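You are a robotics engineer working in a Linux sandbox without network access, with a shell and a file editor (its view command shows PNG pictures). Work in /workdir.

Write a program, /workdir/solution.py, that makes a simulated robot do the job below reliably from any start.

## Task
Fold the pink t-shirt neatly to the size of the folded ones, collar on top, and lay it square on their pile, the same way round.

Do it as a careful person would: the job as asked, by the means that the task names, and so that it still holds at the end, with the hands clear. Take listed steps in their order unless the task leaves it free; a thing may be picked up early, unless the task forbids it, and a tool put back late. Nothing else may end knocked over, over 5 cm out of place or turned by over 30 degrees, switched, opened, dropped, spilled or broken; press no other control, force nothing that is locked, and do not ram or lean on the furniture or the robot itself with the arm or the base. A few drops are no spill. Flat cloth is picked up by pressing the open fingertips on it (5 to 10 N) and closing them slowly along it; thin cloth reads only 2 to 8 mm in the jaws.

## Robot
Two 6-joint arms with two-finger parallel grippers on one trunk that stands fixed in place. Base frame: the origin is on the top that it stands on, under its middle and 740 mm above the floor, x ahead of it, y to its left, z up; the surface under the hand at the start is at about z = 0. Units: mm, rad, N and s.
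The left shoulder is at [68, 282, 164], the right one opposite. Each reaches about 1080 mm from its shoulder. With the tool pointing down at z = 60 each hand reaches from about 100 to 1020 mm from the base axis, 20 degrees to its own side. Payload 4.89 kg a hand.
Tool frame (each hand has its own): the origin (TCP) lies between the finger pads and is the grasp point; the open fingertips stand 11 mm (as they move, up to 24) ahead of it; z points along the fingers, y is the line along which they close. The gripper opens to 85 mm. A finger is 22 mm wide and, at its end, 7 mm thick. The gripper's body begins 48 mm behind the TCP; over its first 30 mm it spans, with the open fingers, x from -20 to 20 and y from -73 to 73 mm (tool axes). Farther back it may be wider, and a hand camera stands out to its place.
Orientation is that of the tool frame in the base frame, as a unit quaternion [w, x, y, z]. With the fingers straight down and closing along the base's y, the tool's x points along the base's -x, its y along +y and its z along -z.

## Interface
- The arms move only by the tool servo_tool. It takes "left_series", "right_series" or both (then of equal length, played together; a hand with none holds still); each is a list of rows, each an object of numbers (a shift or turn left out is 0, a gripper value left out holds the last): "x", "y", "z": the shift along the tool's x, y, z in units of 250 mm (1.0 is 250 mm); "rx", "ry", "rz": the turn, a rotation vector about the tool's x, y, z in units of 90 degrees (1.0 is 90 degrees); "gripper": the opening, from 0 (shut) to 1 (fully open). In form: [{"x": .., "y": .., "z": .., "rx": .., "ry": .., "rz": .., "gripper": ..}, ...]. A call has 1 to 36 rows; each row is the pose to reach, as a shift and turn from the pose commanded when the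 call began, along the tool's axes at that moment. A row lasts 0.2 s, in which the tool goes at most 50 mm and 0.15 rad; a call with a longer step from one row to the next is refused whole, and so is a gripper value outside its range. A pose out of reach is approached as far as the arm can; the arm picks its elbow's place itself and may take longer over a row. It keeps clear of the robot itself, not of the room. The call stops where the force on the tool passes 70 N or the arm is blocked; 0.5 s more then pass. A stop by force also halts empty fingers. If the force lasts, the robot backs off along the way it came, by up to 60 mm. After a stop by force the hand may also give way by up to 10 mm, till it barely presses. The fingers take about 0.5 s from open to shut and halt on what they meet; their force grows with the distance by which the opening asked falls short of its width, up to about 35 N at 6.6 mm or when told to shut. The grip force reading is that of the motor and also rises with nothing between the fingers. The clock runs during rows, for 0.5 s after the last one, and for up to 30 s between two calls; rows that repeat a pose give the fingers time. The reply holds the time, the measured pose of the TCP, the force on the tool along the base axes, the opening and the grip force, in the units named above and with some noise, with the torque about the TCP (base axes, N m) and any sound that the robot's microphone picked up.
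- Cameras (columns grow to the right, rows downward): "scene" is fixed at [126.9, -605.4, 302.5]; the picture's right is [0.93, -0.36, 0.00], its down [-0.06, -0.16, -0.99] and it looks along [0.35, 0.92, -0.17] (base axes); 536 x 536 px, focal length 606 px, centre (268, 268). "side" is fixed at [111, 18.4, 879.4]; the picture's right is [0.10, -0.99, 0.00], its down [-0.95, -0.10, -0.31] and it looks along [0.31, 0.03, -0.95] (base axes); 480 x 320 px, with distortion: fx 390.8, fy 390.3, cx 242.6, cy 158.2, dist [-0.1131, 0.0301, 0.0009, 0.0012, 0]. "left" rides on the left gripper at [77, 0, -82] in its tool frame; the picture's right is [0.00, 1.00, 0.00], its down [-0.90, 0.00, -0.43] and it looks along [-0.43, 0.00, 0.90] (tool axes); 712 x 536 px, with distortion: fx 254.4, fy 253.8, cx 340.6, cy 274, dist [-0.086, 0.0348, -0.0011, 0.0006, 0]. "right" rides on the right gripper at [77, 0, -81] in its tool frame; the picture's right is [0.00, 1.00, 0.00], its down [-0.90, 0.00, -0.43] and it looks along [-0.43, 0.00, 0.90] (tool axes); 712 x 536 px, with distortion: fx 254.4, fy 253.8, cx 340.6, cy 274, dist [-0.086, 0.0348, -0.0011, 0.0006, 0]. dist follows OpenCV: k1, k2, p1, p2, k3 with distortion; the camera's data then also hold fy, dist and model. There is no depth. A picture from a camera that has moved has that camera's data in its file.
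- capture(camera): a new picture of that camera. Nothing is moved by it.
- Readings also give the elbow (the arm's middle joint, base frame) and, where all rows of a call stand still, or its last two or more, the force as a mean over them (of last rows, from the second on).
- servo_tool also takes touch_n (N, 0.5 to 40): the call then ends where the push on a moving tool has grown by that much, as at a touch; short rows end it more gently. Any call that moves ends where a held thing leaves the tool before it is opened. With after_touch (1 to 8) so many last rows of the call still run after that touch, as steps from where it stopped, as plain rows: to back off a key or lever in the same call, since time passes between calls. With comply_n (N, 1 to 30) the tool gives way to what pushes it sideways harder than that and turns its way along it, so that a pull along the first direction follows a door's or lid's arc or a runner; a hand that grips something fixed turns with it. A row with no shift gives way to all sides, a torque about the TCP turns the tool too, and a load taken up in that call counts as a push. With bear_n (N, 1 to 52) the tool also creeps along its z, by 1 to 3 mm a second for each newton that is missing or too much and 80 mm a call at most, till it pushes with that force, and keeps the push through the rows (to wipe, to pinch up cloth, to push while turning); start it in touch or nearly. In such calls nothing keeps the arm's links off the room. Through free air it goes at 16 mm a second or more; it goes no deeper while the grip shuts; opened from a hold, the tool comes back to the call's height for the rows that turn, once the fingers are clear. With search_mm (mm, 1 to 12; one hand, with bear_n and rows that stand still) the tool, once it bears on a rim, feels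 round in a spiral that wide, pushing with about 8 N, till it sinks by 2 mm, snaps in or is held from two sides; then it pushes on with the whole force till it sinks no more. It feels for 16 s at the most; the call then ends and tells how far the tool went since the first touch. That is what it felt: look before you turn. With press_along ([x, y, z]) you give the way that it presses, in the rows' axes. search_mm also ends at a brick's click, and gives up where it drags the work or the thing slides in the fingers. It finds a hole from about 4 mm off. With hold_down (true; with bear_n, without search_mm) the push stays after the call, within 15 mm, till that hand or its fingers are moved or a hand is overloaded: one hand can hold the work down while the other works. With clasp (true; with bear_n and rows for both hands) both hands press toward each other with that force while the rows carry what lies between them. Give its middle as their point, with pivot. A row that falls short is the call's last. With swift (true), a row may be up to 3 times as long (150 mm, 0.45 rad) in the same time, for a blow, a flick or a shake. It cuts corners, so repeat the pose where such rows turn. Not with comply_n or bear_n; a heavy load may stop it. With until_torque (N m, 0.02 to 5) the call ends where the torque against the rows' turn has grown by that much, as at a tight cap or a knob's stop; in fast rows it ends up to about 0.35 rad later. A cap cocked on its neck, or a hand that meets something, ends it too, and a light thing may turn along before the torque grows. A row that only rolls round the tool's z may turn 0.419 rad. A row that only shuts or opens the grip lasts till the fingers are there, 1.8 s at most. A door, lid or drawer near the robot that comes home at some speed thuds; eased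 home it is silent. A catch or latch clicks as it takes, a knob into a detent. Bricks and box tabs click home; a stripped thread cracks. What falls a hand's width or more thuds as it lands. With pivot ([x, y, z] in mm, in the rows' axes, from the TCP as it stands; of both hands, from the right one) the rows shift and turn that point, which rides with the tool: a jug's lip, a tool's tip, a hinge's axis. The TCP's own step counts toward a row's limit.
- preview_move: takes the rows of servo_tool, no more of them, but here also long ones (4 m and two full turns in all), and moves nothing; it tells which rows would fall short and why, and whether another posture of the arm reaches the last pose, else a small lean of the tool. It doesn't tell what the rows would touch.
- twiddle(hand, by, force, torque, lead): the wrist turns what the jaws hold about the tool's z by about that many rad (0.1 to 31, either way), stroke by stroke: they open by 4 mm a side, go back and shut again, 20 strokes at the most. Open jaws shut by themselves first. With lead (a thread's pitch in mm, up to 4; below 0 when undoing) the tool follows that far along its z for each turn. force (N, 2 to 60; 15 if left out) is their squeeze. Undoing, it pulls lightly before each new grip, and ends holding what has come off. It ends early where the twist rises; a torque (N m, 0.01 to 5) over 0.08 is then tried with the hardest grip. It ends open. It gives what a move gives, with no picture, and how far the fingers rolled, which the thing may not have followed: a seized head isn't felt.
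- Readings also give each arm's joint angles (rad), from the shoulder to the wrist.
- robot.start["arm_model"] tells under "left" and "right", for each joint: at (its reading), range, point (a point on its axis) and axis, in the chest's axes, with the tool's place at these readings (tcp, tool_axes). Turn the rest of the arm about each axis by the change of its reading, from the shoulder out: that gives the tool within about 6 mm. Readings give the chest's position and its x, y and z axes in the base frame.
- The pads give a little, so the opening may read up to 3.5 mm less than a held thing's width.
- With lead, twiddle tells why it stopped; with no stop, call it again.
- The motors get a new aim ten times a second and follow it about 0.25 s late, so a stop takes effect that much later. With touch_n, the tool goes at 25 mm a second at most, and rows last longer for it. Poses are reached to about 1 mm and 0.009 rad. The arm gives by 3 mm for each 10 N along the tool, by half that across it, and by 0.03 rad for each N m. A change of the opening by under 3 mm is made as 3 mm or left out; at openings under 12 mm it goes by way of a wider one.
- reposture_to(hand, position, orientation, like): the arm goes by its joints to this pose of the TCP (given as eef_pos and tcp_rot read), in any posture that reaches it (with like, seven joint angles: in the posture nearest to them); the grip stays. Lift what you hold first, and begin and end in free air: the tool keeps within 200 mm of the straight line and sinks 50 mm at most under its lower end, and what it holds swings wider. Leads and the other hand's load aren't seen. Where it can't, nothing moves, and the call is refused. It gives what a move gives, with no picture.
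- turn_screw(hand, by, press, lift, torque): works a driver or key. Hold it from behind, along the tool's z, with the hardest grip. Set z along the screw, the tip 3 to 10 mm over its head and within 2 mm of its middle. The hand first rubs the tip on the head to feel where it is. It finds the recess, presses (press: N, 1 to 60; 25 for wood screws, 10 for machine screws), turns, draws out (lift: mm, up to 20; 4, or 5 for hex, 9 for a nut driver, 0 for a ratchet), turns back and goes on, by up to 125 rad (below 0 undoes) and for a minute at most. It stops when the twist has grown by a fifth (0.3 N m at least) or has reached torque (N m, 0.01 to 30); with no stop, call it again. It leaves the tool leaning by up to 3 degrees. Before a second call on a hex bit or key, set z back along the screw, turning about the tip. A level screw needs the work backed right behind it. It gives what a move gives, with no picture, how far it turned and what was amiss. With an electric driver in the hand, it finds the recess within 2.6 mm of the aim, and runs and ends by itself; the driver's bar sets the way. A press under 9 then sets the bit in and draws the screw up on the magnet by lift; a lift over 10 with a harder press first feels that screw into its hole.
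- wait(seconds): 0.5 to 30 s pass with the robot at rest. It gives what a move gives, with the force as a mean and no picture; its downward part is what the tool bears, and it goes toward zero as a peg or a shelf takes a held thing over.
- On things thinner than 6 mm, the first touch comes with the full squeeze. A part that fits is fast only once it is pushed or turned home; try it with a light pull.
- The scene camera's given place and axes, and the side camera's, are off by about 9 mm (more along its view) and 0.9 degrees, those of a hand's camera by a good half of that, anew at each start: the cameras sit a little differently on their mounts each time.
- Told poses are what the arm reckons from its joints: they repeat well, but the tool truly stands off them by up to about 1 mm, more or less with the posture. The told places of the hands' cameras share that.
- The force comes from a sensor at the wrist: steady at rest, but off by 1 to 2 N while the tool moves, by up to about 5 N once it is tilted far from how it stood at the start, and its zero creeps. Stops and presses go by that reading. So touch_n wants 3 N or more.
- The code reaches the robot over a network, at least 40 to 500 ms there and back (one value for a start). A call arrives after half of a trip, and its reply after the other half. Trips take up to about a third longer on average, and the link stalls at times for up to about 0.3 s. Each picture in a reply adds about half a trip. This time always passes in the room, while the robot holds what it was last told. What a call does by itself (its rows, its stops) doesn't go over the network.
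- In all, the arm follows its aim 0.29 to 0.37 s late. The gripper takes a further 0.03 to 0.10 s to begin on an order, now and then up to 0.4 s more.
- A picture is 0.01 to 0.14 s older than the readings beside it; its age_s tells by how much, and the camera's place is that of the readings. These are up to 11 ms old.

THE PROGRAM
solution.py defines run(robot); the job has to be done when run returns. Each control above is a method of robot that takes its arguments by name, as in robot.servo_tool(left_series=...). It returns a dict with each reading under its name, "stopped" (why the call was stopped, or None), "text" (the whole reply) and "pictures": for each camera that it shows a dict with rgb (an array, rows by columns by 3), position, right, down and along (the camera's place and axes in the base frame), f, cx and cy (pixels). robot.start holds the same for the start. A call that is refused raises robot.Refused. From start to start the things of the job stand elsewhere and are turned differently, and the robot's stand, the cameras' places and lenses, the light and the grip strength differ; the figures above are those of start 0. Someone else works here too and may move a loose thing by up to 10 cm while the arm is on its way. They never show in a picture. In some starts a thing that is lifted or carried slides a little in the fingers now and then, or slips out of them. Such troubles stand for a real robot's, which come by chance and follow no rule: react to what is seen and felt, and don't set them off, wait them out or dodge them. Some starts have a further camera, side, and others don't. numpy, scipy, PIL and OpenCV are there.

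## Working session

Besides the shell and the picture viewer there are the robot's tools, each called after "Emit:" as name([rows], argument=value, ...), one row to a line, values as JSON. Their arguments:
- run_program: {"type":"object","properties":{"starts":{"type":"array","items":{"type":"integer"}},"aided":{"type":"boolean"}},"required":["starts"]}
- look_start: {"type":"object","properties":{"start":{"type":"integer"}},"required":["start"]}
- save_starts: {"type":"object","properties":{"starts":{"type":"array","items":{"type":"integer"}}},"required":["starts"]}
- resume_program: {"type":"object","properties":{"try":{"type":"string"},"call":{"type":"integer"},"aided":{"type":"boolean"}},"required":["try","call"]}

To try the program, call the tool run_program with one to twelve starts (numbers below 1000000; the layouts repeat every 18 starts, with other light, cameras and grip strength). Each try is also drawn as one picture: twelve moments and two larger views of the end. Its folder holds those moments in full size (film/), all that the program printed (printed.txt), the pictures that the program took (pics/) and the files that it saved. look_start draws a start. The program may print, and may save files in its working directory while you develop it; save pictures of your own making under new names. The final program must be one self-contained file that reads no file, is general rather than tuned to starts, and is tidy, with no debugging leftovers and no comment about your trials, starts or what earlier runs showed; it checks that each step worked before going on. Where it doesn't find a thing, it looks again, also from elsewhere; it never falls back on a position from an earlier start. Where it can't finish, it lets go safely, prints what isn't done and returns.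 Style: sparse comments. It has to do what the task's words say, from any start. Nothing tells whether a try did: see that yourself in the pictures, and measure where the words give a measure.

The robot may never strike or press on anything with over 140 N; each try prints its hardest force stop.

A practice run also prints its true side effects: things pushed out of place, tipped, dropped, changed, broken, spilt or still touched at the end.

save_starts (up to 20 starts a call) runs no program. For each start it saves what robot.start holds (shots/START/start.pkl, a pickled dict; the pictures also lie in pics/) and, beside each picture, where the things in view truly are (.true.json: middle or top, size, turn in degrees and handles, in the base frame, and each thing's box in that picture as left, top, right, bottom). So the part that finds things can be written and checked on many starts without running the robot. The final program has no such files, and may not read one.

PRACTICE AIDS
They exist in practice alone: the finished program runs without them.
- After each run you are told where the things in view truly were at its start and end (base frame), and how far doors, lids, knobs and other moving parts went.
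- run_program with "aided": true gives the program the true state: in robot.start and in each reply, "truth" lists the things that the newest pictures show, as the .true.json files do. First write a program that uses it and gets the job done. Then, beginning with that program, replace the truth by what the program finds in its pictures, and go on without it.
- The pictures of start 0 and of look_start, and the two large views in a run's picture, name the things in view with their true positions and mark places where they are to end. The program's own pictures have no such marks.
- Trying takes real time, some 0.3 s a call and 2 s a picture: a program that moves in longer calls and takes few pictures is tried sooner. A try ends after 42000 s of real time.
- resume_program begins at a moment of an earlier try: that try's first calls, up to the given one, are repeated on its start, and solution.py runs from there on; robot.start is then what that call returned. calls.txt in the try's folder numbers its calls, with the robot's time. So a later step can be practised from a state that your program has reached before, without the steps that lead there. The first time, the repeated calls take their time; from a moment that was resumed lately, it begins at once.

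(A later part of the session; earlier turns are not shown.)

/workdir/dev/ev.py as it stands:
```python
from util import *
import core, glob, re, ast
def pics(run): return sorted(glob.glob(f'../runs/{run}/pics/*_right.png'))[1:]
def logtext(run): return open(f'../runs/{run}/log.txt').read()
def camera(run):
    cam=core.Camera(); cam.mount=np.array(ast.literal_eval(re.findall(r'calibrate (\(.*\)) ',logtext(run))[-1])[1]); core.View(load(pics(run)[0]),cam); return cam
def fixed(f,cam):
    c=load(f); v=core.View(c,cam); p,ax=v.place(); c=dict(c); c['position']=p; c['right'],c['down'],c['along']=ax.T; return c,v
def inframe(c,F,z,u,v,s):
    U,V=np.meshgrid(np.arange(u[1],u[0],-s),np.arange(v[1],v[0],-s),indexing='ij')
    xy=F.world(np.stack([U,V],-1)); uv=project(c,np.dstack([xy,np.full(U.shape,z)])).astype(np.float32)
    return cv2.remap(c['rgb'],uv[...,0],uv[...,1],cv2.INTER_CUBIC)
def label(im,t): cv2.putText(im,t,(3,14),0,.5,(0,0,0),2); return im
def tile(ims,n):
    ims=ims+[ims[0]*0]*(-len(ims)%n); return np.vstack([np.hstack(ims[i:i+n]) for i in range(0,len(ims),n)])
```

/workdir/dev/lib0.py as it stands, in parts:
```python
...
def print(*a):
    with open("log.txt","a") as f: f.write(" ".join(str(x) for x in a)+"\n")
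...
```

Emit:
run_program(starts=[856730,226839,315779,524796,16964,261117,731926,537150,29590,125291,101539,837935])

```text
start 856730: the program ran to its end; ended at 116 s after 56 calls; force stops 0; side effects: none; picture: runs/027_start856730/film.png
truly, at the start (base frame, mm): pink t-shirt middle [366.0, 58.0, 2.0], its own corners (two of the hem, then the upper outer ends) [[140.0, 176.0, 2.0], [186.0, -122.0, 2.0], [500.0, -154.0, 3.0], [431.0, 300.0, 3.0]], the middle of its top edge [544.0, 85.0, 2.0], 100% lying open; folded t-shirt middle [402.0, -329.0, 30.0], turned -96.0 degrees; folded t-shirt middle [406.0, -337.0, 10.0], turned -99.0 degrees
truly, at the end (base frame, mm): pink t-shirt middle [398.0, -329.0, 55.0], its own corners (two of the hem, then the upper outer ends) [[486.0, -303.0, 51.0], [475.0, -392.0, 53.0], [448.0, -300.0, 67.0], [435.0, -321.0, 55.0]], the middle of its top edge [494.0, -339.0, 43.0], 29% lying open; folded t-shirt middle [402.0, -329.0, 30.0], turned -96.0 degrees; folded t-shirt middle [406.0, -337.0, 10.0], turned -99.0 degrees
Done: edges within 6 mm and size within 6 mm of the pile's

start 226839: the program ran to its end; ended at 122 s after 56 calls; force stops 0; side effects: none; picture: runs/027_start226839/film.png
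truly, at the start (base frame, mm): pink t-shirt middle [465.0, 20.0, 2.0], its own corners (two of the hem, then the upper outer ends) [[225.0, 103.0, 2.0], [315.0, -184.0, 2.0], [630.0, -169.0, 3.0], [493.0, 270.0, 3.0]], the middle of its top edge [638.0, 74.0, 2.0], 100% lying open; folded t-shirt middle [426.0, -355.0, 30.0], turned -108.0 degrees; folded t-shirt middle [426.0, -364.0, 10.0], turned -110.0 degrees
truly, at the end (base frame, mm): pink t-shirt middle [420.0, -354.0, 54.0], its own corners (two of the hem, then the upper outer ends) [[528.0, -346.0, 47.0], [494.0, -423.0, 49.0], [468.0, -321.0, 58.0], [466.0, -353.0, 47.0]], the middle of its top edge [514.0, -382.0, 50.0], 28% lying open; folded t-shirt middle [426.0, -355.0, 30.0], turned -108.0 degrees
Done: edges within 7 mm and size within 2 mm of the pile's

start 315779: the program ran to its end; ended at 102 s after 56 calls; force stops 0; side effects: none; picture: runs/027_start315779/film.png
truly, at the start (base frame, mm): pink t-shirt middle [423.0, 42.0, 2.0], its own corners (two of the hem, then the upper outer ends) [[218.0, 192.0, 2.0], [218.0, -109.0, 2.0], [524.0, -188.0, 3.0], [523.0, 272.0, 3.0]], the middle of its top edge [603.0, 42.0, 2.0], 100% lying open; folded t-shirt middle [472.0, -341.0, 30.0], turned -103.0 degrees; folded t-shirt middle [474.0, -349.0, 10.0], turned -105.0 degrees
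truly, at the end (base frame, mm): pink t-shirt middle [467.0, -338.0, 55.0], its own corners (two of the hem, then the upper outer ends) [[578.0, -301.0, 49.0], [538.0, -407.0, 53.0], [517.0, -340.0, 55.0], [514.0, -338.0, 47.0]], the middle of its top edge [558.0, -365.0, 43.0], 29% lying open; folded t-shirt middle [472.0, -341.0, 30.0], turned -103.0 degrees
Done: edges within 7 mm and size within 7 mm of the pile's

start 524796: the program ran to its end; ended at 109 s after 56 calls; force stops 0; side effects: none; picture: runs/027_start524796/film.png
truly, at the start (base frame, mm): pink t-shirt middle [387.0, 77.0, 2.0], its own corners (two of the hem, then the upper outer ends) [[167.0, 206.0, 2.0], [199.0, -94.0, 2.0], [511.0, -141.0, 3.0], [463.0, 317.0, 3.0]], the middle of its top edge [566.0, 96.0, 2.0], 100% lying open; folded t-shirt middle [353.0, -317.0, 30.0], turned -79.0 degrees; folded t-shirt middle [360.0, -319.0, 10.0], turned -82.0 degrees
truly, at the end (base frame, mm): pink t-shirt middle [350.0, -317.0, 54.0], its own corners (two of the hem, then the upper outer ends) [[426.0, -255.0, 48.0], [444.0, -346.0, 55.0], [396.0, -278.0, 49.0], [394.0, -314.0, 46.0]], the middle of its top edge [447.0, -298.0, 43.0], 29% lying open; folded t-shirt middle [353.0, -317.0, 30.0], turned -79.0 degrees; folded t-shirt middle [360.0, -319.0, 10.0], turned -82.0 degrees
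Done: edges within 9 mm and size within 11 mm of the pile's

start 16964: the program ran to its end; ended at 112 s after 56 calls; force stops 0; side effects: none; picture: runs/027_start16964/film.png
truly, at the start (base frame, mm): pink t-shirt middle [421.0, 97.0, 2.0], its own corners (two of the hem, then the upper outer ends) [[264.0, 296.0, 2.0], [184.0, 6.0, 2.0], [458.0, -152.0, 3.0], [580.0, 292.0, 3.0]], the middle of its top edge [595.0, 49.0, 2.0], 100% lying open; folded t-shirt middle [343.0, -367.0, 30.0], turned -90.0 degrees; folded t-shirt middle [349.0, -374.0, 10.0], turned -93.0 degrees
truly, at the end (base frame, mm): pink t-shirt middle [339.0, -366.0, 55.0], its own corners (two of the hem, then the upper outer ends) [[433.0, -307.0, 44.0], [428.0, -416.0, 52.0], [378.0, -321.0, 60.0], [378.0, -357.0, 53.0]], the middle of its top edge [435.0, -364.0, 42.0], 27% lying open; folded t-shirt middle [343.0, -367.0, 30.0], turned -90.0 degrees; folded t-shirt middle [349.0, -374.0, 10.0], turned -93.0 degrees
Done: edges within 6 mm and size within 4 mm of the pile's

start 261117: the program ran to its end; ended at 109 s after 56 calls; force stops 0; side effects: none; picture: runs/027_start261117/film.png
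truly, at the start (base frame, mm): pink t-shirt middle [278.0, 34.0, 2.0], its own corners (two of the hem, then the upper outer ends) [[52.0, 150.0, 2.0], [99.0, -147.0, 2.0], [414.0, -178.0, 3.0], [341.0, 277.0, 3.0]], the middle of its top edge [456.0, 62.0, 2.0], 100% lying open; folded t-shirt middle [365.0, -399.0, 30.0], turned -120.0 degrees; folded t-shirt middle [361.0, -405.0, 10.0], turned -123.0 degrees
truly, at the end (base frame, mm): pink t-shirt middle [360.0, -395.0, 55.0], its own corners (two of the hem, then the upper outer ends) [[443.0, -417.0, 54.0], [412.0, -490.0, 50.0], [411.0, -392.0, 66.0], [410.0, -423.0, 58.0]], the middle of its top edge [438.0, -449.0, 48.0], 28% lying open; folded t-shirt middle [365.0, -399.0, 30.0], turned -120.0 degrees; folded t-shirt middle [361.0, -405.0, 10.0], turned -123.0 degrees
Done: edges within 4 mm and size within 5 mm of the pile's

start 731926: the program ran to its end; ended at 115 s after 56 calls; force stops 0; side effects: none; picture: runs/027_start731926/film.png
truly, at the start (base frame, mm): pink t-shirt middle [375.0, 35.0, 2.0], its own corners (two of the hem, then the upper outer ends) [[136.0, 122.0, 2.0], [222.0, -167.0, 2.0], [537.0, -157.0, 3.0], [407.0, 285.0, 3.0]], the middle of its top edge [548.0, 86.0, 2.0], 100% lying open; folded t-shirt middle [352.0, -380.0, 30.0], turned -94.0 degrees; folded t-shirt middle [357.0, -387.0, 10.0], turned -97.0 degrees
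truly, at the end (base frame, mm): pink t-shirt middle [347.0, -379.0, 54.0], its own corners (two of the hem, then the upper outer ends) [[448.0, -334.0, 45.0], [430.0, -435.0, 52.0], [398.0, -346.0, 53.0], [380.0, -409.0, 46.0]], the middle of its top edge [445.0, -385.0, 44.0], 28% lying open; folded t-shirt middle [352.0, -380.0, 30.0], turned -94.0 degrees; folded t-shirt middle [357.0, -387.0, 10.0], turned -97.0 degrees
Done: edges within 9 mm and size within 8 mm of the pile's

start 537150: the program ran to its end; ended at 101 s after 56 calls; force stops 0; side effects: none; picture: runs/027_start537150/film.png
truly, at the start (base frame, mm): pink t-shirt middle [413.0, 62.0, 2.0], its own corners (two of the hem, then the upper outer ends) [[175.0, 151.0, 2.0], [258.0, -139.0, 3.0], [574.0, -131.0, 3.0], [447.0, 311.0, 3.0]], the middle of its top edge [587.0, 112.0, 2.0], 100% lying open; folded t-shirt middle [267.0, -283.0, 30.0], turned -97.0 degrees; folded t-shirt middle [271.0, -291.0, 10.0], turned -99.0 degrees
truly, at the end (base frame, mm): pink t-shirt middle [263.0, -282.0, 54.0], its own corners (two of the hem, then the upper outer ends) [[364.0, -239.0, 47.0], [341.0, -334.0, 49.0], [319.0, -267.0, 53.0], [314.0, -290.0, 56.0]], the middle of its top edge [357.0, -302.0, 42.0], 29% lying open; folded t-shirt middle [267.0, -283.0, 30.0], turned -97.0 degrees; folded t-shirt middle [271.0, -291.0, 10.0], turned -99.0 degrees
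Done: edges within 11 mm and size within 21 mm of the pile's

start 29590: the program ran to its end; ended at 106 s after 56 calls; force stops 0; side effects: none; picture: runs/027_start29590/film.png
truly, at the start (base frame, mm): pink t-shirt middle [350.0, 109.0, 2.0], its own corners (two of the hem, then the upper outer ends) [[166.0, 285.0, 2.0], [127.0, -13.0, 2.0], [420.0, -132.0, 3.0], [480.0, 324.0, 3.0]], the middle of its top edge [528.0, 86.0, 2.0], 100% lying open; folded t-shirt middle [326.0, -349.0, 30.0], turned -75.0 degrees; folded t-shirt middle [334.0, -350.0, 10.0], turned -78.0 degrees
truly, at the end (base frame, mm): pink t-shirt middle [324.0, -350.0, 55.0], its own corners (two of the hem, then the upper outer ends) [[394.0, -262.0, 42.0], [416.0, -375.0, 46.0], [371.0, -309.0, 62.0], [360.0, -331.0, 52.0]], the middle of its top edge [416.0, -322.0, 42.0], 29% lying open; folded t-shirt middle [326.0, -349.0, 30.0], turned -75.0 degrees; folded t-shirt middle [334.0, -350.0, 10.0], turned -78.0 degrees
Done: edges within 9 mm and size within 13 mm of the pile's

start 125291: the program ran to its end; ended at 137 s after 56 calls; force stops 0; side effects: none; picture: runs/027_start125291/film.png
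truly, at the start (base frame, mm): pink t-shirt middle [449.0, 14.0, 2.0], its own corners (two of the hem, then the upper outer ends) [[251.0, 174.0, 2.0], [237.0, -127.0, 2.0], [539.0, -221.0, 3.0], [560.0, 239.0, 3.0]], the middle of its top edge [629.0, 6.0, 2.0], 100% lying open; folded t-shirt middle [282.0, -391.0, 30.0], turned -55.0 degrees; folded t-shirt middle [289.0, -396.0, 10.0], turned -58.0 degrees
truly, at the end (base frame, mm): pink t-shirt middle [280.0, -393.0, 55.0], its own corners (two of the hem, then the upper outer ends) [[319.0, -289.0, 43.0], [381.0, -381.0, 52.0], [290.0, -336.0, 61.0], [322.0, -394.0, 50.0]], the middle of its top edge [360.0, -335.0, 42.0], 29% lying open; folded t-shirt middle [282.0, -391.0, 30.0], turned -55.0 degrees; folded t-shirt middle [289.0, -396.0, 10.0], turned -58.0 degrees
Done: edges within 11 mm and size within 5 mm of the pile's

start 101539: the program ran to its end; ended at 118 s after 56 calls; force stops 0; side effects: none; picture: runs/027_start101539/film.png
truly, at the start (base frame, mm): pink t-shirt middle [388.0, 73.0, 2.0], its own corners (two of the hem, then the upper outer ends) [[144.0, 142.0, 2.0], [249.0, -140.0, 3.0], [563.0, -108.0, 3.0], [403.0, 323.0, 3.0]], the middle of its top edge [557.0, 135.0, 2.0], 100% lying open; folded t-shirt middle [266.0, -321.0, 30.0], turned -106.0 degrees; folded t-shirt middle [267.0, -330.0, 10.0], turned -108.0 degrees
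truly, at the end (base frame, mm): pink t-shirt middle [262.0, -321.0, 53.0], its own corners (two of the hem, then the upper outer ends) [[361.0, -309.0, 47.0], [331.0, -384.0, 48.0], [318.0, -309.0, 52.0], [301.0, -350.0, 46.0]], the middle of its top edge [355.0, -351.0, 43.0], 29% lying open; folded t-shirt middle [266.0, -321.0, 30.0], turned -106.0 degrees; folded t-shirt middle [267.0, -330.0, 10.0], turned -108.0 degrees
Done: edges within 13 mm and size within 14 mm of the pile's

start 837935: the program ran to its end; ended at 115 s after 56 calls; force stops 0; side effects: none; picture: runs/027_start837935/film.png
truly, at the start (base frame, mm): pink t-shirt middle [369.0, 83.0, 2.0], its own corners (two of the hem, then the upper outer ends) [[160.0, 229.0, 2.0], [168.0, -72.0, 3.0], [475.0, -144.0, 3.0], [464.0, 316.0, 3.0]], the middle of its top edge [549.0, 88.0, 2.0], 100% lying open; folded t-shirt middle [382.0, -413.0, 30.0], turned -54.0 degrees; folded t-shirt middle [389.0, -419.0, 10.0], turned -57.0 degrees
truly, at the end (base frame, mm): pink t-shirt middle [379.0, -415.0, 54.0], its own corners (two of the hem, then the upper outer ends) [[426.0, -327.0, 47.0], [475.0, -397.0, 54.0], [400.0, -360.0, 54.0], [426.0, -399.0, 54.0]], the middle of its top edge [460.0, -358.0, 44.0], 28% lying open; folded t-shirt middle [382.0, -414.0, 30.0], turned -54.0 degrees; folded t-shirt middle [389.0, -419.0, 10.0], turned -57.0 degrees
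Done: edges within 10 mm and size within 13 mm of the pile's
```

```bash
cd /workdir/dev; python res2.py 027
```

```text
16964 True 11 u -92 99 v -86 90 L 190 W 176 out (4, 6) fill 0.8 turn 1.0
29590 True 11 u -93 103 v -97 91 L 196 W 188 out (9, 8) fill 0.76 turn -0.2
101539 True 11 u -94 109 v -99 89 L 203 W 188 out (6, 6) fill 0.76 turn -1.9
125291 True 11 u -87 108 v -90 89 L 195 W 179 out (2, 5) fill 0.8 turn -0.1
226839 True 11 u -93 102 v -90 85 L 195 W 175 out (5, 2) fill 0.81 turn 0.7
261117 True 11 u -95 99 v -88 89 L 194 W 177 out (5, 5) fill 0.79 turn 0.9
315779 True 11 u -96 102 v -93 86 L 198 W 179 out (6, 1) fill 0.78 turn -2.3
524796 True 11 u -92 104 v -95 88 L 197 W 183 out (7, 4) fill 0.78 turn -0.1
537150 True 11 u -94 105 v -96 98 L 199 W 194 out (5, 10) fill 0.76 turn -0.2
731926 True 11 u -95 101 v -90 91 L 196 W 182 out (6, 7) fill 0.78 turn -0.3
837935 True 11 u -92 102 v -91 96 L 194 W 186 out (6, 14) fill 0.76 turn 2.0
856730 True 11 u -95 102 v -94 87 L 197 W 181 out (8, 4) fill 0.78 turn -1.5
```

View /workdir/view/a.png

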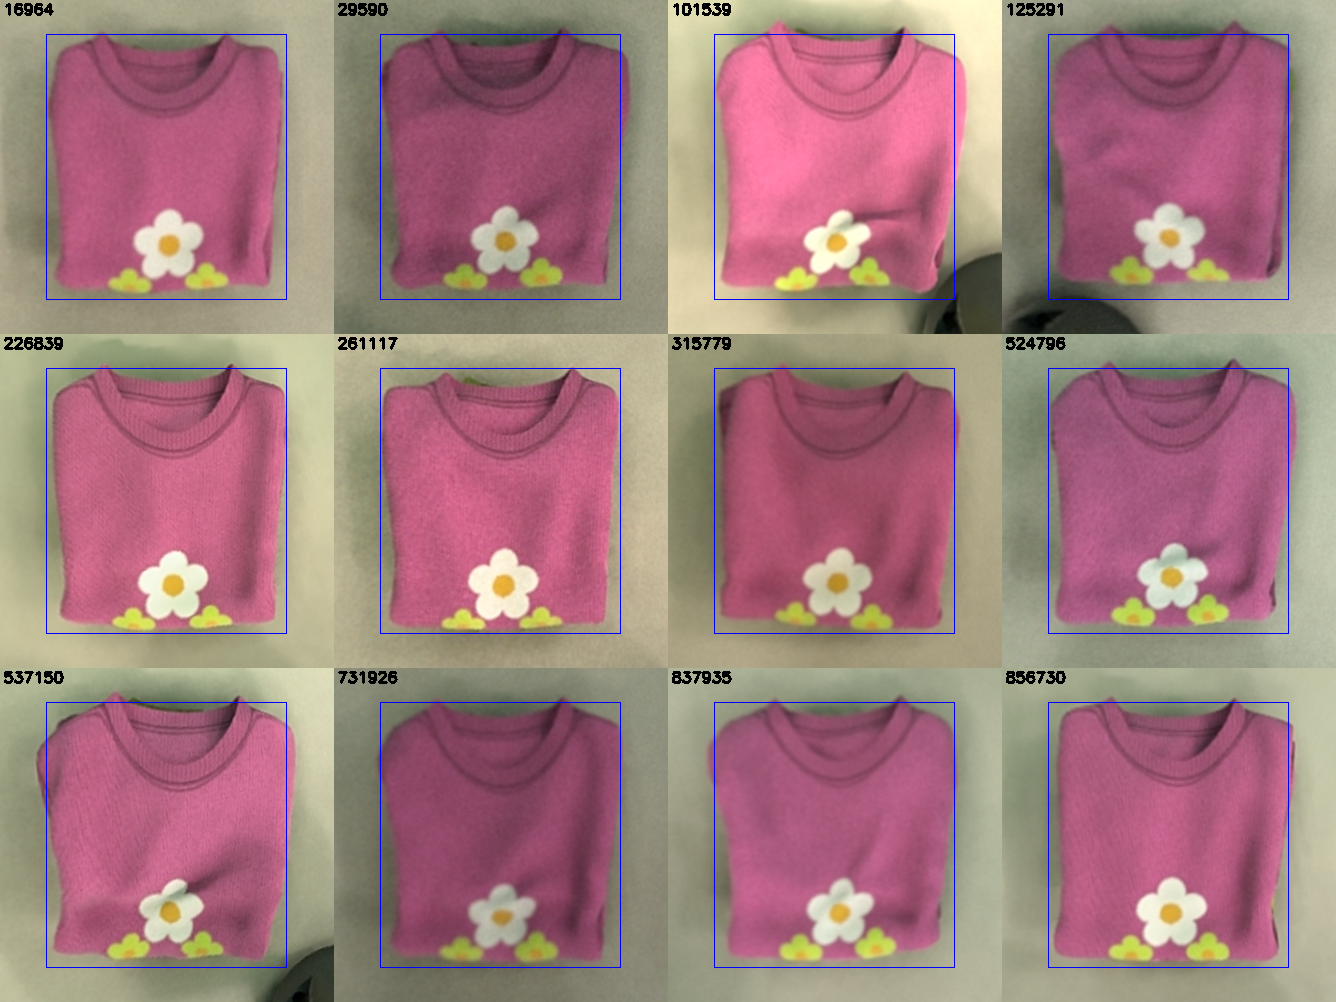

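```bash
cd /workdir && cmp dev/core.py solution.py && echo same && python3 -c "import ast;ast.parse(open('solution.py').read());print('parses')" && wc -l solution.py && grep -nE "truth|open\(|pickle|imwrite|np\.save|np\.load" solution.py; grep -n "#" solution.py | head -40
```

```text
same
parses
734 solution.py
24:TIP = 24            # fingertips ahead of the TCP
25:CAMERA_OUT = 77     # hand camera beside the TCP
28:EMPTY = 1.5         # shut fingers read less than this without cloth
29:TOLERANCE = 25      # between the folded shirt and the pile
30:FLAP = 41           # from the strip's middle to that of a side turned under it
85:# ---------------------------------------------------------------- room for the arms
167:# ---------------------------------------------------------------- moving
203:                if np.linalg.norm(spin - last) > np.pi:     # past half a turn
304:# ---------------------------------------------------------------- seeing
535:# ---------------------------------------------------------------- the job
616:        else:       # folded before, but too wide
648:        # Leaning hands need more height, and lay the cloth turned a little away from their lean.
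708:            if abs(shirt.length - self.spread.length) > 40:     # doubled or crumpled
```

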